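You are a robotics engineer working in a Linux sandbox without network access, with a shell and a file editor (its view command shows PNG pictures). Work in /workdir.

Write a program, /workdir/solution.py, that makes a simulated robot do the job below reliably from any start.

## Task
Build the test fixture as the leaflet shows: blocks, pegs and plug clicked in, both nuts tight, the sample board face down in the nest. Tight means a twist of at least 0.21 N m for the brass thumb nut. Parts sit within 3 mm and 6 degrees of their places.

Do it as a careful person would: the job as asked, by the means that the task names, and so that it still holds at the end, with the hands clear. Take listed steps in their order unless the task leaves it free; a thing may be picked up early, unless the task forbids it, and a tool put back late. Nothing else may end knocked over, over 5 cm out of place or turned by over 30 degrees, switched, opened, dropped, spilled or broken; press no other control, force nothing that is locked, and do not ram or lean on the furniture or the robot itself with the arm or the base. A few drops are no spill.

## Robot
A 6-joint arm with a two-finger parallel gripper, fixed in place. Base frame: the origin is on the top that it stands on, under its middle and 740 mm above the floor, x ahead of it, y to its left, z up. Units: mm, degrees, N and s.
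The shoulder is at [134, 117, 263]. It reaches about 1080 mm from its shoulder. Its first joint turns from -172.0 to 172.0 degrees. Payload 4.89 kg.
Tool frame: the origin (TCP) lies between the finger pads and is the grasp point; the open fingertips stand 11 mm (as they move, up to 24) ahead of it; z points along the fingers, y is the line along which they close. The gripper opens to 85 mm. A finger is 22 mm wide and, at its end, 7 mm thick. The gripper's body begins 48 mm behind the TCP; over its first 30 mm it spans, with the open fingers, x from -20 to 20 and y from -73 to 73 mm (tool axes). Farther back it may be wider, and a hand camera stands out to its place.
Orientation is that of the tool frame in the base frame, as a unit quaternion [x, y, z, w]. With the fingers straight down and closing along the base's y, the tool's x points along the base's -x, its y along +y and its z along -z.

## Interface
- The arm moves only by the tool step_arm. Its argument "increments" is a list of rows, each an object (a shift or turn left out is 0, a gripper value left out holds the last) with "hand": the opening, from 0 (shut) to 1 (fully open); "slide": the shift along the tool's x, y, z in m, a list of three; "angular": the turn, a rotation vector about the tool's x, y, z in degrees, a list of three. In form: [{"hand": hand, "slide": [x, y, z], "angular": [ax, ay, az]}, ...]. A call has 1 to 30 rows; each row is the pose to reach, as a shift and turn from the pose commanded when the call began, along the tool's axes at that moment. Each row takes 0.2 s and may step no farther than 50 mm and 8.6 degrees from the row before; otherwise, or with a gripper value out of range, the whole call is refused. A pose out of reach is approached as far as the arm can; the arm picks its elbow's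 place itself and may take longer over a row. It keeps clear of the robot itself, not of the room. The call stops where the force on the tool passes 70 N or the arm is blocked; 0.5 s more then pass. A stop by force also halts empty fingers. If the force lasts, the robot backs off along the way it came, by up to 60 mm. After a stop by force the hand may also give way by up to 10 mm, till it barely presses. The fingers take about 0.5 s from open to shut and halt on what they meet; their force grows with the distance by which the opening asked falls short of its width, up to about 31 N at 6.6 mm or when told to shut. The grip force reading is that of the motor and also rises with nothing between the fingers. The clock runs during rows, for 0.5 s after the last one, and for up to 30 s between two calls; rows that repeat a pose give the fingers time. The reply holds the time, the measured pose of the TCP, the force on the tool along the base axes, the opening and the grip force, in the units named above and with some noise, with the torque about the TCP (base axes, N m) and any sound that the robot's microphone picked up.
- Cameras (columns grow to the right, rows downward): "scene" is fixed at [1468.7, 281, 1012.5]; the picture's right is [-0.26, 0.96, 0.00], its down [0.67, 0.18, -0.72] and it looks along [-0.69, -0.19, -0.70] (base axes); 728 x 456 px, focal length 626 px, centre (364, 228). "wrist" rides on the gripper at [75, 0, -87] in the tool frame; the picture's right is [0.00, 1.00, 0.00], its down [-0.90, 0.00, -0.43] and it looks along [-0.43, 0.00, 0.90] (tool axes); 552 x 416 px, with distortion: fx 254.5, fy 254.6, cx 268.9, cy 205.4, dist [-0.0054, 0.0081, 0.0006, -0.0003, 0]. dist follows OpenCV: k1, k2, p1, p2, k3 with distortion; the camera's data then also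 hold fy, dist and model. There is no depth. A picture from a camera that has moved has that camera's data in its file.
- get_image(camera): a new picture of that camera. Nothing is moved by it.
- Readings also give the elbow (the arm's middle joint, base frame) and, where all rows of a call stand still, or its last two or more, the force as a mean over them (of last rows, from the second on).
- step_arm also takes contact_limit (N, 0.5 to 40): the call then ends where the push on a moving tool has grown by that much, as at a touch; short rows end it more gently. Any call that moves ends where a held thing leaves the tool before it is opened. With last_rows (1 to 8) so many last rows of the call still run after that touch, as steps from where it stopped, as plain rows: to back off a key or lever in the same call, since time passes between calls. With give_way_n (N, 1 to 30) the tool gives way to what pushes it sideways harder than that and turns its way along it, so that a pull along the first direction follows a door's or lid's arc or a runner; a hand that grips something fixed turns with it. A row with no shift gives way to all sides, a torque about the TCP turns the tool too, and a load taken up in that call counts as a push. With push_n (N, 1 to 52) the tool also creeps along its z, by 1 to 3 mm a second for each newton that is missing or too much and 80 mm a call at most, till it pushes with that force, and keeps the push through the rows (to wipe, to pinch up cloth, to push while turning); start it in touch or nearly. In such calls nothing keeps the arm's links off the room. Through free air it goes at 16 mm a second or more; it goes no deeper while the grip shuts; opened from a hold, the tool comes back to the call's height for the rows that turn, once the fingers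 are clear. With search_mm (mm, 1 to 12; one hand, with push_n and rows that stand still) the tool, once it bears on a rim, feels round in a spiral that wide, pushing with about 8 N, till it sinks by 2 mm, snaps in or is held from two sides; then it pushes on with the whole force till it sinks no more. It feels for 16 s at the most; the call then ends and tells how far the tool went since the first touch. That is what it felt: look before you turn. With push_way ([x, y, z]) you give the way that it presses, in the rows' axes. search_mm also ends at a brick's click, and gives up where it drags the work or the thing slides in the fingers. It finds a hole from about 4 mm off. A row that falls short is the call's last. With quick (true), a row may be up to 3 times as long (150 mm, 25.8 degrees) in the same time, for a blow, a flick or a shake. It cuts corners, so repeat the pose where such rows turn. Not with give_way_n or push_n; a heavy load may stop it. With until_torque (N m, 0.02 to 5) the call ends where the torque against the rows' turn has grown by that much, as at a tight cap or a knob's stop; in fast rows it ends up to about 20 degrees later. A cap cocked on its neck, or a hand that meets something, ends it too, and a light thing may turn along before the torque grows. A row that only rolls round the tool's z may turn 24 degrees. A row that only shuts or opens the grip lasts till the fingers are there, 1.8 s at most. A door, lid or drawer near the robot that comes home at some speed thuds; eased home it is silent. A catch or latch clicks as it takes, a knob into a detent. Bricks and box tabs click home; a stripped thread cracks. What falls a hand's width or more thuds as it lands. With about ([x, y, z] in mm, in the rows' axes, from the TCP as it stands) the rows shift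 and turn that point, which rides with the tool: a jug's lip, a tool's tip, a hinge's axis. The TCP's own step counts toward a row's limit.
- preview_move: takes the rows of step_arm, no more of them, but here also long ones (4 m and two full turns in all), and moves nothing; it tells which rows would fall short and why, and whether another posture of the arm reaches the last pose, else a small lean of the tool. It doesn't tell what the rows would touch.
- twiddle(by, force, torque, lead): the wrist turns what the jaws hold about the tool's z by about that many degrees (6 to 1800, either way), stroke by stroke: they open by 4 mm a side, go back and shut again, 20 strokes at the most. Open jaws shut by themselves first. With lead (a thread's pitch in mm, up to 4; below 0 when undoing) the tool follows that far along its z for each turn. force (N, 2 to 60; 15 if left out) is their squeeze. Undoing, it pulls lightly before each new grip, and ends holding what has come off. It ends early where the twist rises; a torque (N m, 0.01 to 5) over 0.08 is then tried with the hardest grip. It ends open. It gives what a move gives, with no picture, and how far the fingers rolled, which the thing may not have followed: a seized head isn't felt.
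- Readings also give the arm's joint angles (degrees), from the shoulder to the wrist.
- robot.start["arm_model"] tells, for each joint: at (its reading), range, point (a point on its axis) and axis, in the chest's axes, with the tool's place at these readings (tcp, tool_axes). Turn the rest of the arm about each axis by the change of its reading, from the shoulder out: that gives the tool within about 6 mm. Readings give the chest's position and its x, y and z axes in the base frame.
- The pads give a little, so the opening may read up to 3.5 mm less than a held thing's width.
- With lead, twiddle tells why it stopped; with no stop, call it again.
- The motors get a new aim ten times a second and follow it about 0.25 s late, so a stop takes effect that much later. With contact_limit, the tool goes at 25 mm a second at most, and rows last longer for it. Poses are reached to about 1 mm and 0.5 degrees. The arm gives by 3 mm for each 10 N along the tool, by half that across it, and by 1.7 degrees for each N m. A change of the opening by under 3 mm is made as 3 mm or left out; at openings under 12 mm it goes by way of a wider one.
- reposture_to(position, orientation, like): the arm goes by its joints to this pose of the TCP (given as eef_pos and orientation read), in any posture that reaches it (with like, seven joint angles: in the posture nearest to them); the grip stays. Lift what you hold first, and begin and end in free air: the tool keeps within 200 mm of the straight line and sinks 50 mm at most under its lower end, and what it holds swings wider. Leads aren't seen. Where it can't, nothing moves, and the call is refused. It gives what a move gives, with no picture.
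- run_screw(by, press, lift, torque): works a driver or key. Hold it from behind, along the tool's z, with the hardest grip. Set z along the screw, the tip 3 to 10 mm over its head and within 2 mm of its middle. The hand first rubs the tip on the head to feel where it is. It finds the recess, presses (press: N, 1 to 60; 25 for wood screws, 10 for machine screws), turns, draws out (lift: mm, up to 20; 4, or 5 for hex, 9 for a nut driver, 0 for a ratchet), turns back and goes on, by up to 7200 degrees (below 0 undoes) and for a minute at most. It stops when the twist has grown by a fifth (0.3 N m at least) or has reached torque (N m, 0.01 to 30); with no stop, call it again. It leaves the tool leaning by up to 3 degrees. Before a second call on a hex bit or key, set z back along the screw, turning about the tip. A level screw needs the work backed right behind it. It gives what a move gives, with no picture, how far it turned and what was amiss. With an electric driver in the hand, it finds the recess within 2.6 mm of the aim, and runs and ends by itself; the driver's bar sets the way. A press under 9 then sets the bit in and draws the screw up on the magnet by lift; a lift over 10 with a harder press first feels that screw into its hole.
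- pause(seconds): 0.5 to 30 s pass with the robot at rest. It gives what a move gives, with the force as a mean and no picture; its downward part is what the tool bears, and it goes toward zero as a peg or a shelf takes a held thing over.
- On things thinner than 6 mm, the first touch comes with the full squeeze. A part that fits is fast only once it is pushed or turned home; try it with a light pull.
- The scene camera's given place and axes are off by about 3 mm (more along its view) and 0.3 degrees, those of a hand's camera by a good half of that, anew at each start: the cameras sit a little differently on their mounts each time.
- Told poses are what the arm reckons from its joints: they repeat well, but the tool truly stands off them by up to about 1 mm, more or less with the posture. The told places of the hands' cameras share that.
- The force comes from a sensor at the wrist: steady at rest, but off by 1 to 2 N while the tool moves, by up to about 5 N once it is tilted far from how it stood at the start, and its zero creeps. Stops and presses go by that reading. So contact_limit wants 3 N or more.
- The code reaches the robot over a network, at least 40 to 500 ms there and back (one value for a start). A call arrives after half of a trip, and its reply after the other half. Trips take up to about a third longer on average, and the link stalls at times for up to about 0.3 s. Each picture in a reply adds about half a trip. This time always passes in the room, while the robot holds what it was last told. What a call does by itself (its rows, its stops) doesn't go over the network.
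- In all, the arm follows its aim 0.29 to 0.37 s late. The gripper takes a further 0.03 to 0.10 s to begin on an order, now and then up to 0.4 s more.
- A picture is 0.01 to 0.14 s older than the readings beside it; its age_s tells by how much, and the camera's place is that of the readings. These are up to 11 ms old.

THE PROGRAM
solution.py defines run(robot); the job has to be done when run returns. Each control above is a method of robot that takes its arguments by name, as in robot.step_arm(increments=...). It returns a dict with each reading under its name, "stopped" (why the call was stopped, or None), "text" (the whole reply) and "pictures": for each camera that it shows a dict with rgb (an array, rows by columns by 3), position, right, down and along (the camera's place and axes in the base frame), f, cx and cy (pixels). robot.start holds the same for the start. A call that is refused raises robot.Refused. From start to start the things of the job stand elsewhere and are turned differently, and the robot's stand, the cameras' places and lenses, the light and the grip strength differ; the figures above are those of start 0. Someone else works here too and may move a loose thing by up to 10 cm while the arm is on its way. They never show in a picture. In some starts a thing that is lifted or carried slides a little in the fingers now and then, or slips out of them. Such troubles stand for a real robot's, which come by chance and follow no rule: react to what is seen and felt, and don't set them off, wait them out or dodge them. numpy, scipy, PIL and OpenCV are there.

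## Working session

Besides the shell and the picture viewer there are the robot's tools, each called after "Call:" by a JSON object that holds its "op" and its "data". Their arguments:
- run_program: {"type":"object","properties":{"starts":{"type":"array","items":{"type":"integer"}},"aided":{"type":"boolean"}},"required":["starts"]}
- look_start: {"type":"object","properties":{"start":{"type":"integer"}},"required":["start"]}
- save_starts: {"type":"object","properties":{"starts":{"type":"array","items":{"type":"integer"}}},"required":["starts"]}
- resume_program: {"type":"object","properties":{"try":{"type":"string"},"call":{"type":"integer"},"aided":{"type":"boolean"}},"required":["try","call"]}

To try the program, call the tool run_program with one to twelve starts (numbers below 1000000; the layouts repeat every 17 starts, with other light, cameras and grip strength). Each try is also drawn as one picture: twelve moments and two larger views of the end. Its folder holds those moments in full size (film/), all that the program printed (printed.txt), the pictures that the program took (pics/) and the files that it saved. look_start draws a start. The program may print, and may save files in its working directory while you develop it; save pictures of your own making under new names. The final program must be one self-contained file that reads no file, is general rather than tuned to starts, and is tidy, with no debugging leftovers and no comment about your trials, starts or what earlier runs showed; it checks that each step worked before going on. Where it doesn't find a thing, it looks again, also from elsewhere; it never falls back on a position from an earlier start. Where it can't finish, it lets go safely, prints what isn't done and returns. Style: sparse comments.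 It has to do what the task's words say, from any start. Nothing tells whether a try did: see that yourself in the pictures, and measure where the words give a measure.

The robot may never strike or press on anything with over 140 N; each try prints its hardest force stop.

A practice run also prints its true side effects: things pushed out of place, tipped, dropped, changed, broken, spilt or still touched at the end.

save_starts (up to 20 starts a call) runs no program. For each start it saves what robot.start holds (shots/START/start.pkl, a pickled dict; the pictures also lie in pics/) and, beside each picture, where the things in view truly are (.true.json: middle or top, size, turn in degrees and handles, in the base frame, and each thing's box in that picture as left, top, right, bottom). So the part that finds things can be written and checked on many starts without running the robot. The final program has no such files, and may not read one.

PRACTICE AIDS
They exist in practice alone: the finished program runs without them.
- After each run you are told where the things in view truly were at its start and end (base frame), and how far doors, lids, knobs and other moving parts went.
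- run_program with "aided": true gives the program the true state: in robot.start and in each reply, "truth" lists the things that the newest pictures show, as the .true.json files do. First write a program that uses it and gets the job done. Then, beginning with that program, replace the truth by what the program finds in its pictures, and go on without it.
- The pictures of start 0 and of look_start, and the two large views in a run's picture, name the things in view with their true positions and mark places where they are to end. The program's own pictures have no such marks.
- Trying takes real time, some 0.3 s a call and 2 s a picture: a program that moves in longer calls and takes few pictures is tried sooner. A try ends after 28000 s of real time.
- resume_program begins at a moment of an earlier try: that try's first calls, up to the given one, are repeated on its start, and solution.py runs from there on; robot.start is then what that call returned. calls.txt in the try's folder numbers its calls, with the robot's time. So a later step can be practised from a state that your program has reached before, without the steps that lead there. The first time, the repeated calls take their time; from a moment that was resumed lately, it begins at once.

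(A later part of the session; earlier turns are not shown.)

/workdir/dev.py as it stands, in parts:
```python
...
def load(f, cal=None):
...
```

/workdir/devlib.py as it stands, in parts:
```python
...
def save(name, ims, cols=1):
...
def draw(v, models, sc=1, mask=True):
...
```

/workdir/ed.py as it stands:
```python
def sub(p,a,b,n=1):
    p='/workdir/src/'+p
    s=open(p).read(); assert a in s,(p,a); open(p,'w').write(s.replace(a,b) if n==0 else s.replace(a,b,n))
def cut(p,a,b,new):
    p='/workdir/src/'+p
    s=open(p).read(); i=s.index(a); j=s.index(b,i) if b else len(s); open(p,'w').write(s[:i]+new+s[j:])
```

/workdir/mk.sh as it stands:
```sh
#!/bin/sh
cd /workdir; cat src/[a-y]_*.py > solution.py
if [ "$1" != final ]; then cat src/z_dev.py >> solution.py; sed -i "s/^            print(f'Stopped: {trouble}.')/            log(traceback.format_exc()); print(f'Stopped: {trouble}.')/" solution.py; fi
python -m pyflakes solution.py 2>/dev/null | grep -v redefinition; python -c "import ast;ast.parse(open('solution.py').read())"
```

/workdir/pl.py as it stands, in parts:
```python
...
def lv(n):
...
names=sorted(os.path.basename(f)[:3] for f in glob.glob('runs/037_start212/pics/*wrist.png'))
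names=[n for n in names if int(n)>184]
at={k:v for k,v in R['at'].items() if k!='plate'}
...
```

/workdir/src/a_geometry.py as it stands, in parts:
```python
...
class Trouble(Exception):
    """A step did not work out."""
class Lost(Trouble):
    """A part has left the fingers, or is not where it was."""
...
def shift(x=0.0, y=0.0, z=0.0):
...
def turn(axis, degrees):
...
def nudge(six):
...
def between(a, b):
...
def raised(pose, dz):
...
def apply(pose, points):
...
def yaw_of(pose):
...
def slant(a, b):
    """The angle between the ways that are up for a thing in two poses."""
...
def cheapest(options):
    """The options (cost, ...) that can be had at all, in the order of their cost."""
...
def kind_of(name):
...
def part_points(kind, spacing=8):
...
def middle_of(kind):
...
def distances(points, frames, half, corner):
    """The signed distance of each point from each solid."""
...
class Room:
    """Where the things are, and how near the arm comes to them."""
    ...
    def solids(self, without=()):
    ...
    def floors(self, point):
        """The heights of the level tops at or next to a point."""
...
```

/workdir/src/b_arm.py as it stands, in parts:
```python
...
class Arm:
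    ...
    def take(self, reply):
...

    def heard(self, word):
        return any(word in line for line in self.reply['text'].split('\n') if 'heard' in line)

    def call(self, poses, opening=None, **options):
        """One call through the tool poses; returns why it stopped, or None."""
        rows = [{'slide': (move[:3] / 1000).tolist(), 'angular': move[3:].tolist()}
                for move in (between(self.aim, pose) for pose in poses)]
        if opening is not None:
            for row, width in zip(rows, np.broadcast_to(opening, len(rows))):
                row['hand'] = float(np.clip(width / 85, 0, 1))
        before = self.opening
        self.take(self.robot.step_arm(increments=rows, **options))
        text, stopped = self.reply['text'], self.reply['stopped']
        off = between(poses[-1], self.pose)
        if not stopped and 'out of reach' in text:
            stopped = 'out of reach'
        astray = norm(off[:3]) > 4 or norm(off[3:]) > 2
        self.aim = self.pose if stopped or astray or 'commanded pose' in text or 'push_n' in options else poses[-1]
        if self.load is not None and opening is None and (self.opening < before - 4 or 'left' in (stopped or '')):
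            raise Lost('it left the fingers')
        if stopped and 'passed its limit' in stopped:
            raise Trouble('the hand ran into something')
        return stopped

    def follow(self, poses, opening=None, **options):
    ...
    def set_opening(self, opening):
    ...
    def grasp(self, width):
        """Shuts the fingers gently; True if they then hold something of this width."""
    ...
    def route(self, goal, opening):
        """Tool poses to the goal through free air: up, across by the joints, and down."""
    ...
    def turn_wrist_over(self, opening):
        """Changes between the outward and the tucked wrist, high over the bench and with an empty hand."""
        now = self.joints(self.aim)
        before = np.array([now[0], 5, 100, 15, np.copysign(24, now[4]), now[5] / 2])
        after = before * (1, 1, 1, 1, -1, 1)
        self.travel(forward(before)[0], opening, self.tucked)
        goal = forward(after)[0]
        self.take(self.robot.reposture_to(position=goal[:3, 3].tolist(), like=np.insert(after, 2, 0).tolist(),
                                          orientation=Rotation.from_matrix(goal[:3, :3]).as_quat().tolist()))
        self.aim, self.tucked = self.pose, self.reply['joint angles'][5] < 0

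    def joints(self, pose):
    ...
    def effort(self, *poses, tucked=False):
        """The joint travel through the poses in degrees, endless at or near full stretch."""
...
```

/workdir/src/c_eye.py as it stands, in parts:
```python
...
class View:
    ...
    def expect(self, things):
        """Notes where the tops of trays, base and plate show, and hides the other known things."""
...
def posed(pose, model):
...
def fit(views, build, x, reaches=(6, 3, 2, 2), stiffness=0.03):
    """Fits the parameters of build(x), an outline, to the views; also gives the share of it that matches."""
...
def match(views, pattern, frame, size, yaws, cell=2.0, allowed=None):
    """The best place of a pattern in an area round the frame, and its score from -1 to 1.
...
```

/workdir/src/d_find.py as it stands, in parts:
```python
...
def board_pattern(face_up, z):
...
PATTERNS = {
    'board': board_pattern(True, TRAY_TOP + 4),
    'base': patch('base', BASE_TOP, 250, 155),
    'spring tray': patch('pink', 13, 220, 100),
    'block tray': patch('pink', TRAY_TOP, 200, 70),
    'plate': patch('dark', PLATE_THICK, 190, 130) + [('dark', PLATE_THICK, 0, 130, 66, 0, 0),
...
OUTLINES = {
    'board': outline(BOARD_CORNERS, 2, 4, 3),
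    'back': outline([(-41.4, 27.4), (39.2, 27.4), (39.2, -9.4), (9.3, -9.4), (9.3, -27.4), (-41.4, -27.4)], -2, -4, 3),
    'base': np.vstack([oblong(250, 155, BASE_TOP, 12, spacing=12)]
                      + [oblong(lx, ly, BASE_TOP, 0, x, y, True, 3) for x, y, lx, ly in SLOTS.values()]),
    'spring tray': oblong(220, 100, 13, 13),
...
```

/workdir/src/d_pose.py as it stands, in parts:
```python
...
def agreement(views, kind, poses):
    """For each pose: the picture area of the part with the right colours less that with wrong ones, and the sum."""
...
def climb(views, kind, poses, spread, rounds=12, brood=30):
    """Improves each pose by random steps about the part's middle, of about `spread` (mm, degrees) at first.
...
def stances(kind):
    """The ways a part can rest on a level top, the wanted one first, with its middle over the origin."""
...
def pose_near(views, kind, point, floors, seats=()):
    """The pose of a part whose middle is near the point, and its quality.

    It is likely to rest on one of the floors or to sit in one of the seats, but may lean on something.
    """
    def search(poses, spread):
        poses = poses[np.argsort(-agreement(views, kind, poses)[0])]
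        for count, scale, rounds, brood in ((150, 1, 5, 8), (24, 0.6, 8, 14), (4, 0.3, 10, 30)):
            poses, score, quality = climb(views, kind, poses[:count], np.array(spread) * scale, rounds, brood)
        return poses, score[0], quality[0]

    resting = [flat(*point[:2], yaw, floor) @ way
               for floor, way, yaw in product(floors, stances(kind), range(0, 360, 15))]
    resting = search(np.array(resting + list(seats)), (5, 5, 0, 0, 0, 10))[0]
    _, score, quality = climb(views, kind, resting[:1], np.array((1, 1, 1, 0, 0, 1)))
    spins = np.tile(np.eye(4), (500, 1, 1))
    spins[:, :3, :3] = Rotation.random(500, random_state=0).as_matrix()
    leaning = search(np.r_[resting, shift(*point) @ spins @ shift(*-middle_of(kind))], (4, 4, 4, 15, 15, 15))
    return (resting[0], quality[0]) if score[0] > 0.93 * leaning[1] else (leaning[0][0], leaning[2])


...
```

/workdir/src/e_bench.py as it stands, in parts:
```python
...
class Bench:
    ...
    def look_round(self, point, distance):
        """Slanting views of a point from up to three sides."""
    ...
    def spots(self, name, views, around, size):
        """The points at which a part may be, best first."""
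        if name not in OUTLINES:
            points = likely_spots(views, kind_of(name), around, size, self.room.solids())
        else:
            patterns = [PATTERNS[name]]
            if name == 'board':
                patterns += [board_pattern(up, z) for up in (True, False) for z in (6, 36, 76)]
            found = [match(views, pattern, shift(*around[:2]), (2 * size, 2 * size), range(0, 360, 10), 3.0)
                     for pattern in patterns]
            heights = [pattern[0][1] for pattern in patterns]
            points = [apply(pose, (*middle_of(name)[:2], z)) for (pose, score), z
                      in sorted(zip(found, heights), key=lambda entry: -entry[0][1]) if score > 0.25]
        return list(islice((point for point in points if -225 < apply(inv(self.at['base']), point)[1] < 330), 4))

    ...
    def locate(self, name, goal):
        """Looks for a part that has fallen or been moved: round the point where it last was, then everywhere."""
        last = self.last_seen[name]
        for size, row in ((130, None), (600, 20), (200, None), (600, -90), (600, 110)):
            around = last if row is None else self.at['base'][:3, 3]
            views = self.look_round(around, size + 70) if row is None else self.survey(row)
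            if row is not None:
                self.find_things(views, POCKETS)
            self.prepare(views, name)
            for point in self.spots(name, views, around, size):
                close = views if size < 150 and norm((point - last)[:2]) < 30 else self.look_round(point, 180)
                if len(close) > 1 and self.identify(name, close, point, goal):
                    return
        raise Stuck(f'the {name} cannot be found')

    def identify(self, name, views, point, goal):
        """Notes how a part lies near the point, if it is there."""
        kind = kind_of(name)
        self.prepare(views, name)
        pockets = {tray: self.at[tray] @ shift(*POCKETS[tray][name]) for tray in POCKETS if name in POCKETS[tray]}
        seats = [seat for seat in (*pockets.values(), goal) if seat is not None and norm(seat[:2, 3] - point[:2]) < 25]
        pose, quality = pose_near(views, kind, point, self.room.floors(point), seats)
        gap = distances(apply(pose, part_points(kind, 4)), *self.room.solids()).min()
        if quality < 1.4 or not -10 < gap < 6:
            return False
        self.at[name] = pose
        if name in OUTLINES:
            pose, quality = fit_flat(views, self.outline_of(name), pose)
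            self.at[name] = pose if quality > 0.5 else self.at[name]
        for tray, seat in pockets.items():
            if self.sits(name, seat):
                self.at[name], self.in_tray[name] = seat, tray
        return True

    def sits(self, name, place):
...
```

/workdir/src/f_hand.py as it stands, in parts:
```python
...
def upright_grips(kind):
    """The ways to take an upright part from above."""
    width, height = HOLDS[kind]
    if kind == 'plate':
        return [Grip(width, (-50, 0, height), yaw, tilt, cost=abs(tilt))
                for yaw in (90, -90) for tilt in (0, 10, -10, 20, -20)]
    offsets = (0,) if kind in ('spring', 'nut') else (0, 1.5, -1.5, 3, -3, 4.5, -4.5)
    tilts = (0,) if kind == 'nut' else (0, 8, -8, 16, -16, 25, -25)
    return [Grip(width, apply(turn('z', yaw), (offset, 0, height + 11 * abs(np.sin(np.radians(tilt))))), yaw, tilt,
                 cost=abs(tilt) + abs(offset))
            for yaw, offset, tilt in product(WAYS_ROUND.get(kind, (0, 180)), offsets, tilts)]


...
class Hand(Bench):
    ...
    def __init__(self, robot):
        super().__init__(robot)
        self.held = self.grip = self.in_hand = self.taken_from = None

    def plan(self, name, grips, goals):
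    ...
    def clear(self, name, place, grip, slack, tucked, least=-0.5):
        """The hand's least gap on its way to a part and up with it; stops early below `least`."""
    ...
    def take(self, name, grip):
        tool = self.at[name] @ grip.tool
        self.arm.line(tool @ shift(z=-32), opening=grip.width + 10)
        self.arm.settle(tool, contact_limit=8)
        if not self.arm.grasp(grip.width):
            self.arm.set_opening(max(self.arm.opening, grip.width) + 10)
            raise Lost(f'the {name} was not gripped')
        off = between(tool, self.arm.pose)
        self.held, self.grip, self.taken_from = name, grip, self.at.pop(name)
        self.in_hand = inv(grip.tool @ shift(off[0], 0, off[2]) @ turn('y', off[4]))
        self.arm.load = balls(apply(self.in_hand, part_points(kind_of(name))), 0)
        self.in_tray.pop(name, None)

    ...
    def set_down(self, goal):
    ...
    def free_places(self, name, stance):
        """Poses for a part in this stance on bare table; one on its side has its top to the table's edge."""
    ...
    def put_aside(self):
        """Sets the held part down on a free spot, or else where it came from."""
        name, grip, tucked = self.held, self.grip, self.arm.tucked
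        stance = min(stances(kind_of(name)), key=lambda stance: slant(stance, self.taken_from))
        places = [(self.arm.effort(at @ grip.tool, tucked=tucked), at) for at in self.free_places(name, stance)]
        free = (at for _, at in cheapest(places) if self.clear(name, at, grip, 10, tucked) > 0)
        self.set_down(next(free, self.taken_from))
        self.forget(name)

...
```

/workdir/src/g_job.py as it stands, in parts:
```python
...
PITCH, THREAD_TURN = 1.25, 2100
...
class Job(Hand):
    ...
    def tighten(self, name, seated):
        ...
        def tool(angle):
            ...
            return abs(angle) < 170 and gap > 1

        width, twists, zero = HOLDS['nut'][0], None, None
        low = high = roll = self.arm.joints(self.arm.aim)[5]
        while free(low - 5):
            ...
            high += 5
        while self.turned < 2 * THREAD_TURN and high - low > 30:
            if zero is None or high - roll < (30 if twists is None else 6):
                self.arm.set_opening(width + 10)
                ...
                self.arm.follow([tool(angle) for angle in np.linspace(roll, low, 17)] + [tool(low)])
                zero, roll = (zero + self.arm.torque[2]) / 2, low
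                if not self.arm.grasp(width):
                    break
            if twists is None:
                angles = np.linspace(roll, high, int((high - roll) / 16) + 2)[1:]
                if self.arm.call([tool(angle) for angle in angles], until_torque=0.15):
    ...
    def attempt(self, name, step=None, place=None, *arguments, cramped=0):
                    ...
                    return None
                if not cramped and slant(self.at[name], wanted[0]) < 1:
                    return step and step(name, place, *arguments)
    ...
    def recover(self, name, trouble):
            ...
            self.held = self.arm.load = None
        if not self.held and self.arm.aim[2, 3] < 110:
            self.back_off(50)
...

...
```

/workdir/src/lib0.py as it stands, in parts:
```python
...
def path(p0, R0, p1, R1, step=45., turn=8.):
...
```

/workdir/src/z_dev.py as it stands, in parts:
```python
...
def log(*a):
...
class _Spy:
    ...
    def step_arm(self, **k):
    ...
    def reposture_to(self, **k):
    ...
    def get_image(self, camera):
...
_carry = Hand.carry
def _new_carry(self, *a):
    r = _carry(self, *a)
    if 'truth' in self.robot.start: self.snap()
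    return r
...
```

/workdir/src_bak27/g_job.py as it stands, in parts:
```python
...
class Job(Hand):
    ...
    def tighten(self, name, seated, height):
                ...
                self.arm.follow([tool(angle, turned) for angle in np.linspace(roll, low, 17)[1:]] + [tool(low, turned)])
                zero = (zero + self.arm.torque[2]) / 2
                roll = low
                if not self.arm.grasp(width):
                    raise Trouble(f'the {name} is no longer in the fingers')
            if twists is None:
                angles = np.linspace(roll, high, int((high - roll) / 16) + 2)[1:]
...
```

```bash
cd /workdir; cp -r src src_bak36; cat > /tmp/e1.py <<'EOF'
from ed import *
sub('b_arm.py', """        self.take(self.robot.step_arm(increments=rows, **options))
""", """        self.order(self.robot.step_arm, increments=rows, **options)
""")
sub('b_arm.py', """    def heard(self, word):
""", """    def order(self, control, **arguments):
        try:
            self.take(control(**arguments))
        except self.robot.Refused as refusal:
            raise Trouble(f'the robot refused: {refusal}') from None

    def heard(self, word):
""")
sub('b_arm.py', """        self.take(self.robot.reposture_to(position=goal[:3, 3].tolist(), like=np.insert(after, 2, 0).tolist(),
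                                          orientation=Rotation.from_matrix(goal[:3, :3]).as_quat().tolist()))
""", """        self.order(self.robot.reposture_to, position=goal[:3, 3].tolist(), like=np.insert(after, 2, 0).tolist(),
                   orientation=Rotation.from_matrix(goal[:3, :3]).as_quat().tolist())
""")
sub('g_job.py', """        while self.turned < 2 * THREAD_TURN and high - low > 30:
            if zero is None""", """        for _ in range(300):
            if self.turned > 2 * THREAD_TURN or high - low < 30:
                break
            if zero is None""")
sub('g_job.py', """                zero, roll = (zero + self.arm.torque[2]) / 2, low
                if not self.arm.grasp(width):
                    break
""", """                zero = (zero + self.arm.torque[2]) / 2
                if not self.arm.grasp(width):
                    break
                roll = self.arm.joints(self.arm.aim)[5]
""")
sub('g_job.py', "int((high - roll) / 16) + 2)[1:]", "int(abs(high - roll) / 16) + 2)")
EOF
python /tmp/e1.py; ./mk.sh; cat src/d_find.py; ls runs/037_start212 runs/037_start222 | head -40; cat devlib.py
```

```text
# ---------------------------------------------------------------- finding the things

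def patch(colour, z, lx, ly, border=12):
    return [(colour, z, -1, lx + 2 * border, ly + 2 * border, 0, 0), (colour, z, 1, lx, ly, 0, 0)]


def board_pattern(face_up, z):
    side = 1 if face_up else -1
    colour = 'face' if face_up else 'back'
    pattern = [(colour, z, -1, 104, 76, 0, 0), (colour, z, 1.5, 51, 56, -16.3, 0),
               (colour, z, 1.5, 33, 39, 25.6, 8.5 * side)]
    if face_up:
        pattern += [('face', z, 0, 27, 38, 26.5, 8.5), ('dark', z + 4, 2, 25, 36, 26.5, 8.5),
                    ('dark', z + 4, -2, 14, 24, 26.5, 8.5), ('dark', z + 4, 2, 12, 16, 3.7, -20.3)]
    return pattern


BOARD_CORNERS = [(-42, -28), (9.3, -28), (9.3, -11), (42, -11), (42, 28), (-42, 28)]
PATTERNS = {
    'board': board_pattern(True, TRAY_TOP + 4),
    'base': patch('base', BASE_TOP, 250, 155),
    'spring tray': patch('pink', 13, 220, 100),
    'block tray': patch('pink', TRAY_TOP, 200, 70),
    'plate': patch('dark', PLATE_THICK, 190, 130) + [('dark', PLATE_THICK, 0, 130, 66, 0, 0),
                                                     ('orange', 26, 12, 12, 28, 50, -7)],
}
OUTLINES = {
    'board': outline(BOARD_CORNERS, 2, 4, 3),
    'back': outline([(-41.4, 27.4), (39.2, 27.4), (39.2, -9.4), (9.3, -9.4), (9.3, -27.4), (-41.4, -27.4)], -2, -4, 3),
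    'base': np.vstack([oblong(250, 155, BASE_TOP, 12, spacing=12)]
                      + [oblong(lx, ly, BASE_TOP, 0, x, y, True, 3) for x, y, lx, ly in SLOTS.values()]),
    'spring tray': oblong(220, 100, 13, 13),
    'block tray': oblong(200, 70, TRAY_TOP, TRAY_TOP),
    'leaflet': oblong(420, 300, 0, 0, 0, 150, spacing=10),
    'plate': np.vstack([oblong(190, 130, PLATE_THICK, PLATE_THICK, spacing=6),
                        oblong(45.7, 56.6, PLATE_THICK, PLATE_THICK, -11.45, 0, True)]
                       + [oblong(8.6, 8.6, PLATE_THICK, 0, x, y, True) for x, y in SOCKETS]
                       + [ring(9.3, PLATE_THICK, 0, x, y, True, 10) for x in (-80, 80) for y in (-50, 50)]),
}
LEAST_SCORE = {'spring tray': 0.3, 'block tray': 0.3, 'plate': 0.6, 'board': 0.55}

# a part's colour, and the radius and heights of a core that shows it
CORES = {'red': ('red', 3, 4, 12), 'yellow': ('yellow', 3, 4, 12), 'blue': ('blue', 3, 4, 12),
         'coupler': ('orange', 4, 15, 17), 'plug': ('plug', 5, 12, 30), 'spring': ('spring', 4, 10, 20),
         'peg': ('white', 3, 8, 14), 'nut': ('nut', 8, 8, 14)}


def core(name):
    _, radius, low, high = CORES[kind_of(name)]
    return np.vstack([ring(2 * radius, z, 0, count=8)[:, :3] for z in np.linspace(low, high, 3)])


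def find_base(views, frame, size):
    """The base's pose; its slots tell which end is which."""
    pose, score = match(views, PATTERNS['base'], frame, size, range(0, 180, 3), 3.0)
    slots = [(x, y + dy, BASE_TOP) for x, y, _, _ in SLOTS.values() for dy in (-8, -4, 0, 4, 8)]

    def shade(candidate):
        total = 0
        for view in views:
            pixels = view.project(apply(candidate, slots))
            total += np.where(view.shows(pixels), view.pick(view.hsv[..., 2], pixels[None])[0], 1).sum()
        return total

    fitted = [fit_flat(views, OUTLINES['base'], pose @ turn('z', a))[0] for a in (0, 180)]
    return min(fitted, key=shade), score


def calibrate(views, base):
    """The base's pose and the hand camera's error on its mount, from views of the base all round."""
    def build(x):
        for view in views:
            view.correct(x[3:])
        return posed(base @ flat(*x[:3]), OUTLINES['base'])

    def pixels_in(view):
        rough = match([view], PATTERNS['base'], base, (50, 50), (0,))[0]
        x = fit([view], lambda x: posed(rough @ flat(*x), OUTLINES['base']), np.zeros(4), reaches=(8, 6, 3, 2))[0]
        return view.project(apply(rough @ flat(*x), OUTLINES['base'][:, :3]))

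    def misses(x):
        place = build(x)[:, :3]
        return np.concatenate([0.3 * x] + [(view.project(place) - pixels)[view.shows(pixels)].ravel()
                                           for view, pixels in zip(views, seen)])

    x = np.zeros(9)
    for _ in range(2):
        seen = [pixels_in(view) for view in views]
        x = least_squares(misses, x, loss='soft_l1').x
    x, quality = fit(views, build, x, reaches=(4, 3, 2, 2), stiffness=0.3)
    return base @ flat(*x[:3]), x[3:], quality


def find_leaflet(views, base):
    """Looks behind the base for an outline that is brighter inside than outside."""
    rim = oblong(420, 300, 0, 0, 0, 150, spacing=36)
    outward = np.cross(rim[:, 3:6], (0, 0, 1))
    best = np.array([0.0, 220.0, 0.0])
    for span, counts, reach in (((200, 150, 40), (21, 25, 21), 9), ((24, 14, 6), (9, 9, 9), 4)):
        tries = best + np.array(list(product(*(np.linspace(-s, s, n) for s, n in zip(span, counts)))))
        poses = np.array([base @ flat(*at) for at in tries]) @ EASEL
        score = 0
        for view in views:
            inner, outer = (view.project((rim[:, :3] + side * reach * outward) @ poses[:, :3, :3].transpose(0, 2, 1)
                                         + poses[:, None, :3, 3]) for side in (-1, 1))
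            bright = view.hsv[..., 2] * (1 - view.hsv[..., 1])
            step = np.clip(view.pick(bright, inner) - np.maximum(view.pick(bright, outer), 0.95), -0.1, 0.15)
            score = score + (step * view.shows(inner) * view.shows(outer)).sum(axis=1)
        best = tries[np.argmax(score)]
    return fit_flat(views, OUTLINES['leaflet'], poses[np.argmax(score)], reaches=(4, 3, 2))
runs/037_start212:
calls.txt
film
film.png
pics
printed.txt
solution.py

runs/037_start222:
calls.txt
film
film.png
pics
printed.txt
solution.py
import pickle, glob, sys, time, os
for f in sorted(os.path.basename(g)[:-3] for g in glob.glob('/workdir/src/[a-y]_*.py')):
    if os.path.exists(f'/workdir/src/{f}.py'): exec(open(f'/workdir/src/{f}.py').read())
np.set_printoptions(suppress=True, precision=2, linewidth=170)
def loadv(f):
    r = pickle.load(open(f,'rb')); cam = list(r['pictures'])[0]
    v = View(r['pictures'][cam], r['tool'] if cam=='wrist' else None, r['opening']); v.truth = r.get('truth', []); v.r = r
    return v
def save(name, ims, cols=1):
    h = max(i.shape[0] for i in ims); w = max(i.shape[1] for i in ims)
    S = np.zeros(((len(ims) + cols - 1) // cols * h, cols * w, 3), np.uint8)
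    for k, im in enumerate(ims): S[k // cols * h:k // cols * h + im.shape[0], k % cols * w:k % cols * w + im.shape[1]] = im
    cv2.imwrite(name, S[..., ::-1])
def draw(v, models, sc=1, mask=True):
    im = v.rgb.copy()
    if mask: im[v.free == 0, 2] = 120
    im = cv2.resize(im, None, fx=sc, fy=sc, interpolation=cv2.INTER_CUBIC)
    for m in models:
        for u in (v.project(m[:, :3]) + .5) * sc - .5:
            if abs(u).max() < 9000: cv2.circle(im, tuple(np.round(u).astype(int)), 1 if sc > 1 else 0, (255, 0, 0), -1)
    return im
```

```bash
cd /workdir; tail -30 runs/037_start222/calls.txt | cut -c1-260; cat runs/037_start222/printed.txt
```

```text
155 364.6 s step_arm
156 366.6 s step_arm
157 366.7 s get_image
158 369.7 s step_arm
159 369.9 s get_image
160 373.2 s step_arm
161 375.4 s step_arm
162 377.2 s step_arm
163 379.8 s step_arm
164 384.0 s step_arm
165 385.6 s step_arm
166 386.7 s step_arm
167 390.0 s step_arm
168 391.2 s step_arm
169 393.2 s step_arm
170 393.3 s get_image
171 398.7 s step_arm
172 398.8 s get_image
173 400.6 s step_arm
174 402.9 s step_arm
175 405.4 s step_arm
176 408.0 s step_arm
177 412.8 s step_arm
178 414.5 s step_arm
179 432.9 s step_arm
180 435.6 s step_arm
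181 440.0 s step_arm
182 441.6 s step_arm
183 443.2 s step_arm
184 445.2 s step_arm
Stopped: row 1 steps farther than a row can; nothing moved.
Not fitted: plug, peg 1, peg 2, peg 3, peg 4, nut 1, nut 2, board
```

```bash
cd /workdir; cat > solution.py <<'EOF'
def run(robot):
    print(robot.start['text'])
    robot.get_image(camera='wrist')
EOF
```

```text
(no output)
```

Call:
{"op": "resume_program", "data": {"try": "037_start222", "call": 184}}

```text
start 222: the program ran to its end; ended at 445 s after 1 calls; force stops 0; side effects: none; picture: runs/039_start222/film.png
truly, at the start (base frame, mm): nest plate middle [286.0, -156.0, 16.0], turned 87.0 degrees; green spring middle [441.0, -330.0, 19.0], turned 92.0 degrees; green spring middle [440.0, -290.0, 19.0], turned 92.0 degrees; green spring middle [439.0, -250.0, 19.0], turned 92.0 degrees; green spring middle [438.0, -210.0, 19.0], turned 92.0 degrees; sample board middle [262.0, -733.0, 19.0], turned 4.0 degrees; red probe block middle [390.0, -760.0, 23.0], turned 113.0 degrees; yellow probe block middle [360.0, -690.0, 23.0], turned 113.0 degrees; blue probe block middle [420.0, -830.0, 23.0], turned 113.0 degrees; coil coupler middle [405.0, -795.0, 19.0], turned 113.0 degrees; brass thumb nut middle [486.0, -161.0, 21.0], turned 92.0 degrees; brass thumb nut middle [436.0, -163.0, 21.0], turned 92.0 degrees; white guide peg middle [491.0, -328.0, 18.0], turned 92.0 degrees; white guide peg middle [490.0, -288.0, 18.0], turned 92.0 degrees; white guide peg middle [489.0, -248.0, 18.0], turned 92.0 degrees; white guide peg middle [488.0, -208.0, 18.0], turned 92.0 degrees
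truly, at the end (base frame, mm): nest plate middle [320.0, -481.0, 72.0], turned 90.0 degrees; green spring middle [371.0, -560.0, 45.0], turned 99.0 degrees; green spring middle [370.0, -400.0, 45.0], turned 60.0 degrees; sample board middle [465.0, -514.0, 5.0], turned -31.0 degrees; yellow probe block middle [320.0, -492.0, 43.0], turned 91.0 degrees; blue probe block middle [320.0, -475.0, 43.0], turned 91.0 degrees; coil coupler middle [328.0, -452.0, 39.0], turned 90.0 degrees; brass thumb nut middle [370.0, -560.0, 81.0], turned 90.0 degrees; brass thumb nut middle [436.0, -163.0, 21.0], turned 92.0 degrees; white guide peg middle [491.0, -328.0, 18.0], turned 92.0 degrees; white guide peg middle [490.0, -288.0, 18.0], turned 92.0 degrees; white guide peg middle [489.0, -248.0, 18.0], turned 92.0 degrees; white guide peg middle [488.0, -208.0, 18.0], turned 92.0 degrees; coding plug middle [375.0, -725.0, 27.0], turned 113.0 degrees; probe block holder middle [390.0, -760.0, 7.0], turned 113.0 degrees; sample rest middle [262.0, -733.0, 7.0], turned 94.0 degrees
time: 445.1
eef_pos: [373.5, -557.6, 162.4]
orientation: [0.739, -0.674, -0.001, -0.002]
wrist_force: [0.0, -0.5, 0.0]
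torque: [0.07, 0.02, 0.0]
opening: 37.2
grip_force: 0.0
joint angles: [-72.8, 29.3, 0.0, 96.3, 125.4, 89.8, -168.1]
elbow: [127.9, -197.1, 633.9]
joints allow a turn about the tool's z of: [340.0, 0.0]
chest position: [-0.0, -0.1, 262.9]
chest axes: [[1.0, 0.0, 0.0], [0.0, 1.0, 0.0], [0.0, 0.0, 1.0]]
```

Call:
{"op": "resume_program", "data": {"try": "037_start222", "call": 182}}

```text
start 222: the program ran to its end; ended at 442 s after 1 calls; force stops 0; side effects: fx nut0 is still touched; picture: runs/040_start222/film.png
truly, at the start (base frame, mm): nest plate middle [286.0, -156.0, 16.0], turned 87.0 degrees; green spring middle [441.0, -330.0, 19.0], turned 92.0 degrees; green spring middle [440.0, -290.0, 19.0], turned 92.0 degrees; green spring middle [439.0, -250.0, 19.0], turned 92.0 degrees; green spring middle [438.0, -210.0, 19.0], turned 92.0 degrees; sample board middle [262.0, -733.0, 19.0], turned 4.0 degrees; red probe block middle [390.0, -760.0, 23.0], turned 113.0 degrees; yellow probe block middle [360.0, -690.0, 23.0], turned 113.0 degrees; blue probe block middle [420.0, -830.0, 23.0], turned 113.0 degrees; coil coupler middle [405.0, -795.0, 19.0], turned 113.0 degrees; brass thumb nut middle [486.0, -161.0, 21.0], turned 92.0 degrees; brass thumb nut middle [436.0, -163.0, 21.0], turned 92.0 degrees; white guide peg middle [491.0, -328.0, 18.0], turned 92.0 degrees; white guide peg middle [490.0, -288.0, 18.0], turned 92.0 degrees; white guide peg middle [489.0, -248.0, 18.0], turned 92.0 degrees; white guide peg middle [488.0, -208.0, 18.0], turned 92.0 degrees
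truly, at the end (base frame, mm): nest plate middle [320.0, -481.0, 72.0], turned 90.0 degrees; green spring middle [371.0, -560.0, 45.0], turned 99.0 degrees; green spring middle [271.0, -560.0, 45.0], turned 97.0 degrees; green spring middle [370.0, -400.0, 45.0], turned 60.0 degrees; sample board middle [465.0, -514.0, 5.0], turned -31.0 degrees; yellow probe block middle [320.0, -492.0, 43.0], turned 91.0 degrees; blue probe block middle [320.0, -475.0, 43.0], turned 91.0 degrees; coil coupler middle [328.0, -452.0, 39.0], turned 90.0 degrees; brass thumb nut middle [370.0, -560.0, 81.0], turned 90.0 degrees; brass thumb nut middle [436.0, -163.0, 21.0], turned 92.0 degrees; white guide peg middle [491.0, -328.0, 18.0], turned 92.0 degrees; white guide peg middle [490.0, -288.0, 18.0], turned 92.0 degrees; white guide peg middle [489.0, -248.0, 18.0], turned 92.0 degrees; white guide peg middle [488.0, -208.0, 18.0], turned 92.0 degrees; coding plug middle [375.0, -725.0, 27.0], turned 113.0 degrees; probe block holder middle [390.0, -760.0, 7.0], turned 113.0 degrees
time: 441.6
eef_pos: [369.8, -558.1, 92.6]
orientation: [0.737, -0.676, -0.004, 0.0]
wrist_force: [-9.7, -0.1, 0.8]
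mean force: [-7.06, -0.32, 0.79]
torque: [0.02, 0.3, 0.01]
opening: 27.5
grip_force: 37.6
joint angles: [-73.0, 35.4, 0.0, 99.0, 134.0, 90.2, -167.9]
elbow: [138.9, -233.0, 610.1]
joints allow a turn about the tool's z of: [340.0, 0.0]
chest position: [-0.0, -0.1, 262.9]
chest axes: [[1.0, 0.0, 0.0], [0.0, 1.0, 0.0], [0.0, 0.0, 1.0]]
```

```bash
cd /workdir; ./mk.sh; export OMP_NUM_THREADS=1 OPENBLAS_NUM_THREADS=1; cat > /tmp/t.py <<'EOF'
import sys; sys.path.insert(0,'/workdir')
from pl import *
print(names)
ims=[]
for n in names[:20]:
    im=cv2.resize(lv(n).rgb,None,fx=.55,fy=.55); cv2.putText(im,n,(5,20),0,.7,(255,0,0),2); ims.append(im)
save('v/a.png',ims,5)
for n in names[:20]: print(n, lv(n).tool[:3,3])
print(at['base'])
EOF
python /tmp/t.py
```

```text
['193', '196', '198', '201', '204', '206', '209', '211', '213', '216', '220', '222', '226', '229', '231', '234', '238', '240', '243', '245', '247', '250', '253', '256', '258', '260', '263', '266', '269', '271']
193 [ 323.43 -305.89  116.37]
196 [ 299.77 -380.8   116.81]
198 [ 246.19 -322.08  116.39]
201 [ 263.99 -291.02   84.1 ]
204 [ 257.13 -355.74   84.26]
206 [ 220.19 -351.66   84.56]
209 [ 259.82 -492.7   331.53]
211 [ 259.21 -203.4   330.82]
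213 [ 259.89 -762.81  331.31]
216 [ 275.14 -291.51   84.03]
220 [ 268.3  -355.89   83.79]
222 [ 231.18 -352.31   84.34]
226 [ 364.86 -306.07  172.75]
229 [ 278.78 -416.36  172.91]
231 [ 215.06 -366.42  172.51]
234 [ 269.79 -257.94   83.93]
238 [ 263.47 -322.3    84.67]
240 [ 226.13 -318.46   84.23]
243 [ 369.17 -203.04  331.37]
245 [ 369.6  -492.84  331.38]
[[  -0.     -1.      0.    319.58]
 [   1.     -0.      0.   -462.39]
 [   0.      0.      1.      0.  ]
 [   0.      0.      0.      1.  ]]
```

View /workdir/v/a.png

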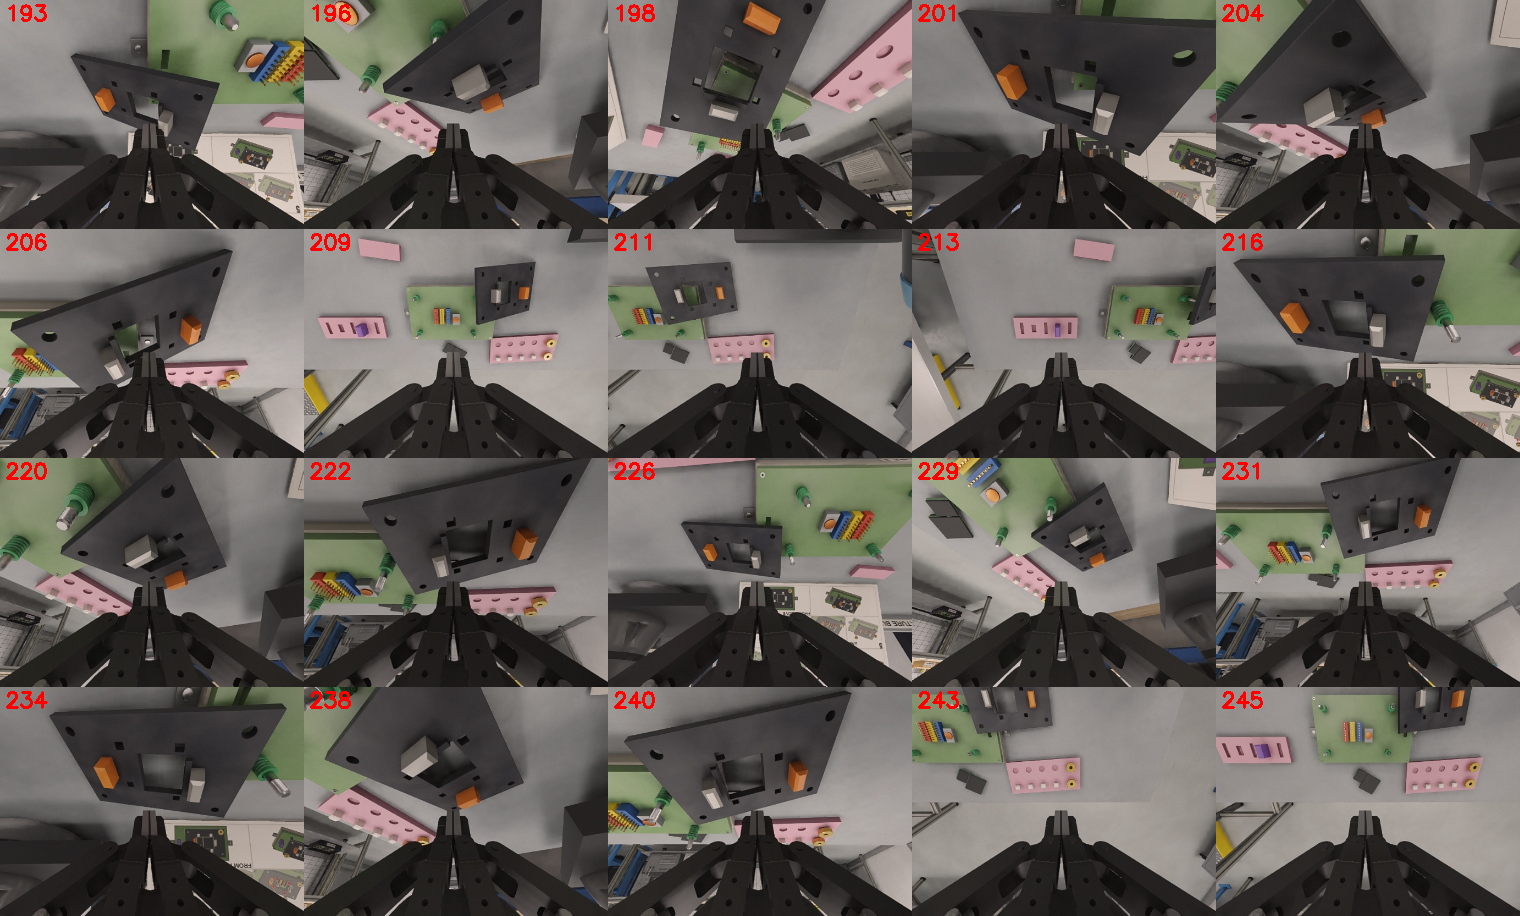

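```bash
cd /workdir; export OMP_NUM_THREADS=1 OPENBLAS_NUM_THREADS=1; cat > /tmp/t.py <<'EOF'
import sys; sys.path.insert(0,'/workdir')
from pl import *
room=Room(); room.at.update(at)
def lifted(p,dz): return [(c,z+dz,*r) for c,z,*r in p]
ims=[]
for S in (('193','196','198'),('209','211','213'),('226','229','231'),('243','245','247'),('234','238','240')):
    V=[lv(n) for n in S]
    for v in V: v.expect(at)
    found=[(match(V,lifted(PATTERNS['plate'],dz),shift(260,-320),(400,400),range(0,360,10),3.0),dz) for dz in (0,35,70)]
    print(S,[(p[:2,3],round(yaw_of(p)),round(float(s),2)) for (p,s),dz in found])
    (p,s),dz=max(found,key=lambda e:e[0][1])
    point=apply(p,(0,0,16+dz))
    t0=time.time()
    P,q=pose_near(V,'plate',point,room.floors(point))
    print('  old',apply(P,middle_of('plate')),'yaw %.0f tilt %.0f q %.2f'%(yaw_of(P),slant(P,np.eye(4)),q),'%.1fs'%(time.time()-t0))
    t0=time.time()
    poses=np.array([shift(*point)@nudge((0,0,0,ax,ay,0))@turn('z',yaw)@shift(*-middle_of('plate')) for ax,ay,yaw in product((-20,0,20),(-20,0,20),range(0,360,15))])
    poses = poses[np.argsort(-agreement(V, 'plate', poses)[0])]
    for count, scale, rounds, brood in ((60, 1, 6, 8), (12, 0.6, 10, 14), (3, 0.3, 10, 30)):
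        poses, score, quality = climb(V, 'plate', poses[:count], np.array((14,14,14,10,10,10)) * scale, rounds, brood)
    P,q=poses[0],quality[0]
    print('  new',apply(P,middle_of('plate')),'yaw %.0f tilt %.0f q %.2f'%(yaw_of(P),slant(P,np.eye(4)),q),'%.1fs'%(time.time()-t0))
    x,q=fit(V,lambda x:posed(P@nudge(x),OUTLINES['plate']),np.zeros(6),reaches=(8,4,2,2)); P=P@nudge(x)
    print('  fit',apply(P,middle_of('plate')),'yaw %.0f tilt %.0f q %.2f'%(yaw_of(P),slant(P,np.eye(4)),q), 'gap', distances(apply(P, part_points('plate', 4)), *room.solids()).min())
    ims+=[draw(v,[posed(P,OUTLINES['plate'])],1,False) for v in V]
save('v/a.png',[cv2.resize(i,None,fx=.7,fy=.7,interpolation=cv2.INTER_AREA) for i in ims],3)
EOF
python /tmp/t.py
```

```text
('193', '196', '198') [(array([ 239., -317.]), 70, 0.47), (array([ 245., -314.]), 90, 0.43), (array([ 293., -356.]), 160, 0.34)]
  old [ 250.95 -314.86   19.45] yaw -90 tilt 157 q 1.29 21.6s
  new [ 253.81 -317.43   57.28] yaw 96 tilt 28 q 1.97 6.1s
  fit [ 254.16 -316.88   57.82] yaw 96 tilt 28 q 0.67 gap -0.30749256243485945
('209', '211', '213') [(array([ 251., -320.]), 90, 0.59), (array([ 254., -323.]), 100, 0.67), (array([ 248., -314.]), 100, 0.48)]
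  old [ 253.59 -316.93   57.55] yaw 96 tilt 27 q 2.72 15.2s
  new [ 253.69 -316.5    56.11] yaw 96 tilt 27 q 2.76 4.4s
  fit [ 253.97 -317.19   56.89] yaw 96 tilt 27 q 0.92 gap -1.1493167727773255
('226', '229', '231') [(array([ 248., -290.]), 90, 0.62), (array([ 239., -302.]), 100, 0.62), (array([ 227., -317.]), 110, 0.46)]
  old [ 246.14 -293.1    43.57] yaw 99 tilt 13 q 1.62 14.4s
  new [ 249.32 -290.02   39.47] yaw 96 tilt 14 q 2.62 6.1s
  fit [ 249.36 -289.75   38.89] yaw 96 tilt 14 q 0.83 gap -0.5515521509907728
('243', '245', '247') [(array([ 254., -290.]), 100, 0.53), (array([ 257., -287.]), 100, 0.5), (array([ 254., -281.]), 90, 0.44)]
  old [ 248.7  -285.61   25.3 ] yaw 96 tilt 12 q 2.46 18.3s
  new [ 249.32 -290.29   37.2 ] yaw 96 tilt 14 q 2.75 6.3s
  fit [ 249.02 -290.34   38.6 ] yaw 96 tilt 14 q 0.91 gap -0.818872932865915
('234', '238', '240') [(array([ 248., -290.]), 90, 0.53), (array([ 230., -302.]), 100, 0.54), (array([  71., -191.]), 20, 0.29)]
  old [ 229.38 -302.6    63.1 ] yaw -166 tilt 110 q 0.66 18.2s
  new [ 249.59 -290.1    38.55] yaw 96 tilt 14 q 2.15 5.9s
  fit [ 249.37 -289.52   38.71] yaw 96 tilt 14 q 0.70 gap -0.6807074186321245
```

```bash
cd /workdir; cat > /tmp/e1.py <<'EOF'
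from ed import *
cut('d_pose.py', """    spins = np.tile(np.eye(4), (500, 1, 1))
""", """    return (resting[0], quality[0]) if score""", """    if kind == 'plate':
        tips = product((-20, 0, 20), (-20, 0, 20), range(0, 360, 15))
        spins, spread = np.array([turn('x', a) @ turn('y', b) @ turn('z', c) for a, b, c in tips]), (14, 10)
    else:
        spins, spread = np.tile(np.eye(4), (500, 1, 1)), (4, 15)
        spins[:, :3, :3] = Rotation.random(500, random_state=0).as_matrix()
    leaning = search(np.r_[resting, shift(*point) @ spins @ shift(*-middle_of(kind))], np.repeat(spread, 3))
""")
sub('e_bench.py', """            if name == 'board':
                patterns += [board_pattern(up, z) for up in (True, False) for z in (6, 36, 76)]
""", """            if name == 'board':
                patterns += [board_pattern(up, z) for up in (True, False) for z in (6, 36, 76)]
            else:
                patterns += [[(colour, z + dz, *rest) for colour, z, *rest in patterns[0]] for dz in (35, 70)]
""")
sub('e_bench.py', """        last = self.last_seen[name]
""", """        last, near = self.last_seen[name], 300 if name == 'plate' else 180
""")
sub('e_bench.py', "self.look_round(around, size + 70) if row", "self.look_round(around, near + size - 110) if row")
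sub('e_bench.py', "else self.look_round(point, 180)", "else self.look_round(point, near)")
sub('e_bench.py', """            self.at[name] = pose if quality > 0.5 else self.at[name]
""", """            self.at[name] = pose if quality > 0.5 else self.at[name]
        if name == 'plate':
            x, quality = fit(views, lambda x: posed(pose @ nudge(x), OUTLINES[name]), np.zeros(6), (8, 4, 2, 2))
            if quality > 0.5 and max(slant(way, np.eye(4)) for way in (pose, pose @ nudge(x))) > 1.5:
                self.at[name] = pose @ nudge(x)
""")
sub('g_job.py', "if not cramped and slant(self.at[name], wanted[0]) < 1:", "if not cramped and (name == 'plate' or slant(self.at[name], wanted[0]) < 1):")
sub('g_job.py', "if not self.held and self.arm.aim[2, 3] < 110:", "if not self.held and self.arm.aim[2, 3] < 160:")
EOF
python /tmp/e1.py; ./mk.sh; cat ed.py; sed -n '/^def pose_near/,/^def likely/p' src/d_pose.py; ls runs | tail -30; ls runs/034_start112 | head -80
```

```text
def sub(p,a,b,n=1):
    p='/workdir/src/'+p
    s=open(p).read(); assert a in s,(p,a); open(p,'w').write(s.replace(a,b) if n==0 else s.replace(a,b,n))
def cut(p,a,b,new):
    p='/workdir/src/'+p
    s=open(p).read(); i=s.index(a); j=s.index(b,i) if b else len(s); open(p,'w').write(s[:i]+new+s[j:])
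def pose_near(views, kind, point, floors, seats=()):
    """The pose of a part whose middle is near the point, and its quality.

    It is likely to rest on one of the floors or to sit in one of the seats, but may lean on something.
    """
    def search(poses, spread):
        poses = poses[np.argsort(-agreement(views, kind, poses)[0])]
        for count, scale, rounds, brood in ((150, 1, 5, 8), (24, 0.6, 8, 14), (4, 0.3, 10, 30)):
            poses, score, quality = climb(views, kind, poses[:count], np.array(spread) * scale, rounds, brood)
        return poses, score[0], quality[0]

    resting = [flat(*point[:2], yaw, floor) @ way
               for floor, way, yaw in product(floors, stances(kind), range(0, 360, 15))]
    resting = search(np.array(resting + list(seats)), (5, 5, 0, 0, 0, 10))[0]
    _, score, quality = climb(views, kind, resting[:1], np.array((1, 1, 1, 0, 0, 1)))
    if kind == 'plate':
        tips = product((-20, 0, 20), (-20, 0, 20), range(0, 360, 15))
        spins, spread = np.array([turn('x', a) @ turn('y', b) @ turn('z', c) for a, b, c in tips]), (14, 10)
    else:
        spins, spread = np.tile(np.eye(4), (500, 1, 1)), (4, 15)
        spins[:, :3, :3] = Rotation.random(500, random_state=0).as_matrix()
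    leaning = search(np.r_[resting, shift(*point) @ spins @ shift(*-middle_of(kind))], np.repeat(spread, 3))
    return (resting[0], quality[0]) if score[0] > 0.93 * leaning[1] else (leaning[0][0], leaning[2])


def likely_spots(views, kind, around, size, solids):
035_start206
035_start207
035_start208
035_start209
035_start210
035_start211
036_start106
036_start107
036_start108
036_start111
036_start114
036_start115
036_start116
036_start203
037_start212
037_start213
037_start214
037_start215
037_start216
037_start217
037_start218
037_start219
037_start220
037_start221
037_start222
037_start223
038_start212
038_start222
039_start222
040_start222
001_look_.pkl
001_look_.png
002_clear_leaflet_.pkl
002_clear_leaflet_.png
003_look_.pkl
003_look_.png
004_look_.pkl
004_look_.png
005_look_.pkl
005_look_.png
006_look_.pkl
006_look_.png
007_look_.pkl
007_look_.png
008_fetch_.pkl
008_fetch_.png
009_set_down_board.pkl
009_set_down_board.png
010_flip_board_.pkl
010_flip_board_.png
011_look_.pkl
011_look_.png
012_fetch_.pkl
012_fetch_.png
013_click_in_red.pkl
013_click_in_red.png
014_fetch_.pkl
014_fetch_.png
015_click_in_yellow.pkl
015_click_in_yellow.png
016_fetch_.pkl
016_fetch_.png
017_click_in_blue.pkl
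017_click_in_blue.png
018_fetch_.pkl
018_fetch_.png
019_click_in_coupler.pkl
019_click_in_coupler.png
020_fetch_.pkl
020_fetch_.png
021_lower_spring1.pkl
021_lower_spring1.png
022_lower_.pkl
022_lower_.png
023_fetch_.pkl
023_fetch_.png
024_lower_spring2.pkl
024_lower_spring2.png
025_lower_.pkl
025_lower_.png
026_fetch_.pkl
026_fetch_.png
027_lower_spring3.pkl
027_lower_spring3.png
028_lower_.pkl
028_lower_.png
029_fetch_.pkl
029_fetch_.png
030_lower_spring4.pkl
030_lower_spring4.png
031_lower_.pkl
031_lower_.png
032_fetch_.pkl
032_fetch_.png
033_lower_plate.pkl
033_lower_plate.png
034_lower_.pkl
034_lower_.png
035_fetch_.pkl
035_fetch_.png
036_screw_on_nut1.pkl
036_screw_on_nut1.png
037_fetch_.pkl
037_fetch_.png
038_screw_on_nut2.pkl
038_screw_on_nut2.png
039_fetch_.pkl
039_fetch_.png
040_click_in_peg1.pkl
040_click_in_peg1.png
```

```bash
cd /workdir; export OMP_NUM_THREADS=1 OPENBLAS_NUM_THREADS=1; cat > /tmp/t.py <<'EOF'
import sys; sys.path.insert(0,'/workdir')
from devlib import *
class R: start={'eef_pos':[0,0,0],'orientation':[0,1,0,0],'opening':14,'wrist_force':[0,0,0],'torque':[0,0,0]}
seen=set()
for f in sorted(glob.glob('runs/03[2-8]_*/*lower_plate.pkl'))[::-1]:
    lay=int(f.split('start')[1].split('/')[0])%17
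    if lay in seen: continue
    seen.add(lay)
    r=pickle.load(open(f,'rb')); j=Job(R); j.at.update(r['at']); j.arm.aim=j.arm.pose=r['tool']
    g=min(upright_grips('plate'),key=lambda g:norm(between(inv(g.tool),r['in_hand'])))
    P=j.free_places('plate',stances('plate')[0])
    places=cheapest([(j.arm.effort(at@g.tool),at) for at in P])
    ok=[at for _,at in places if j.clear('plate',at,g,10,False)>0]
    print(lay,len(P),len(places),len(ok),ok and apply(inv(j.at['base']),ok[0][:3,3]))
EOF
python /tmp/t.py
```

```text
1 0 0 0 []
8 0 0 0 []
3 12 12 12 [330.  85.   0.]
2 12 11 11 [270.  85.   0.]
0 12 11 11 [330.  60.   0.]
16 0 0 0 []
15 0 0 0 []
14 12 11 11 [330.  85.   0.]
13 0 0 0 []
12 0 0 0 []
11 0 0 0 []
10 12 11 11 [330.  35.   0.]
5 12 11 11 [300.  35.   0.]
9 0 0 0 []
7 0 0 0 []
6 0 0 0 []
4 12 11 11 [330.  60.   0.]
```

```bash
cd /workdir; cat > /tmp/e1.py <<'EOF'
from ed import *
sub('f_hand.py', """        self.held = self.grip = self.in_hand = self.taken_from = None
""", """        self.held = self.grip = self.in_hand = self.taken_from = None
""")
sub('f_hand.py', """        self.held, self.grip, self.taken_from = name, grip, self.at.pop(name)
""", """        self.held, self.grip, place = name, grip, self.at.pop(name)
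        if name != 'plate' or slant(place, np.eye(4)) < 1:
            self.taken_from = place
""")
EOF
cat > /tmp/e1.py <<'EOF'
from ed import *
sub('f_hand.py', """        self.held = self.grip = self.in_hand = self.taken_from = None
""", """        self.held = self.grip = self.in_hand = None
        self.taken_from = {}
""")
sub('f_hand.py', """        self.held, self.grip, self.taken_from = name, grip, self.at.pop(name)
""", """        self.held, self.grip = name, grip
        self.taken_from.setdefault(name, []).append(self.at.pop(name))
""")
sub('f_hand.py', """        stance = min(stances(kind_of(name)), key=lambda stance: slant(stance, self.taken_from))
""", """        origin = self.taken_from[name][0 if name == 'plate' else -1]
        stance = min(stances(kind_of(name)), key=lambda stance: slant(stance, origin))
""")
sub('f_hand.py', "self.set_down(next(free, self.taken_from))", "self.set_down(next(free, origin))")
sub('z_dev.py', """def _new_carry(self, *a):
""", """FALL = {}
def _new_carry(self, *a):
    if not hasattr(self, 'rng3'): self.rng3 = np.random.default_rng(int(abs(self.robot.start['pictures']['scene']['position'][2] * 1000))); self.fallen = []
    if self.fallen.count(self.held) < (2 if self.held == 'plate' else 1) and self.rng3.random() < FALL.get(kind_of(self.held), 0):
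        self.fallen.append(self.held)
        way = self.arm.route(raised(a[0] @ inv(self.in_hand), a[1]), self.arm.opening)
        if way:
            share = self.rng3.uniform(0.3, 1.0); log('FORCED FALL', self.held, '%.2f' % share)
            self.arm.follow(way[:max(1, int(share * len(way)))]); self.arm.set_opening(self.arm.opening + 5); raise Lost('forced')
""")
EOF
python /tmp/e1.py; grep -n taken_from src/[a-z]_*.py; ./mk.sh; echo "FALL = {'plate': 0.9}" >> solution.py; cat lg.sh
```

```text
src/f_hand.py:69:        self.taken_from = {}
src/f_hand.py:127:        self.taken_from.setdefault(name, []).append(self.at.pop(name))
src/f_hand.py:173:        origin = self.taken_from[name][0 if name == 'plate' else -1]
#!/bin/sh
grep -v "^ *File\|^    [^ ]\|^     *[~^]*$" runs/$1/log.txt | sed 's/; the commanded pose now.*//; s/the force on the tool changed by as much as was asked/TOUCH/; s/contact_limit/cl/; s/<flip_board//; s/<board_to_edge//; s/<turn_board_over//; s/set_opening/so/; s/, /,/g; s/joints allow a turn[^]]*]//' | cut -c1-${2:-200}
```

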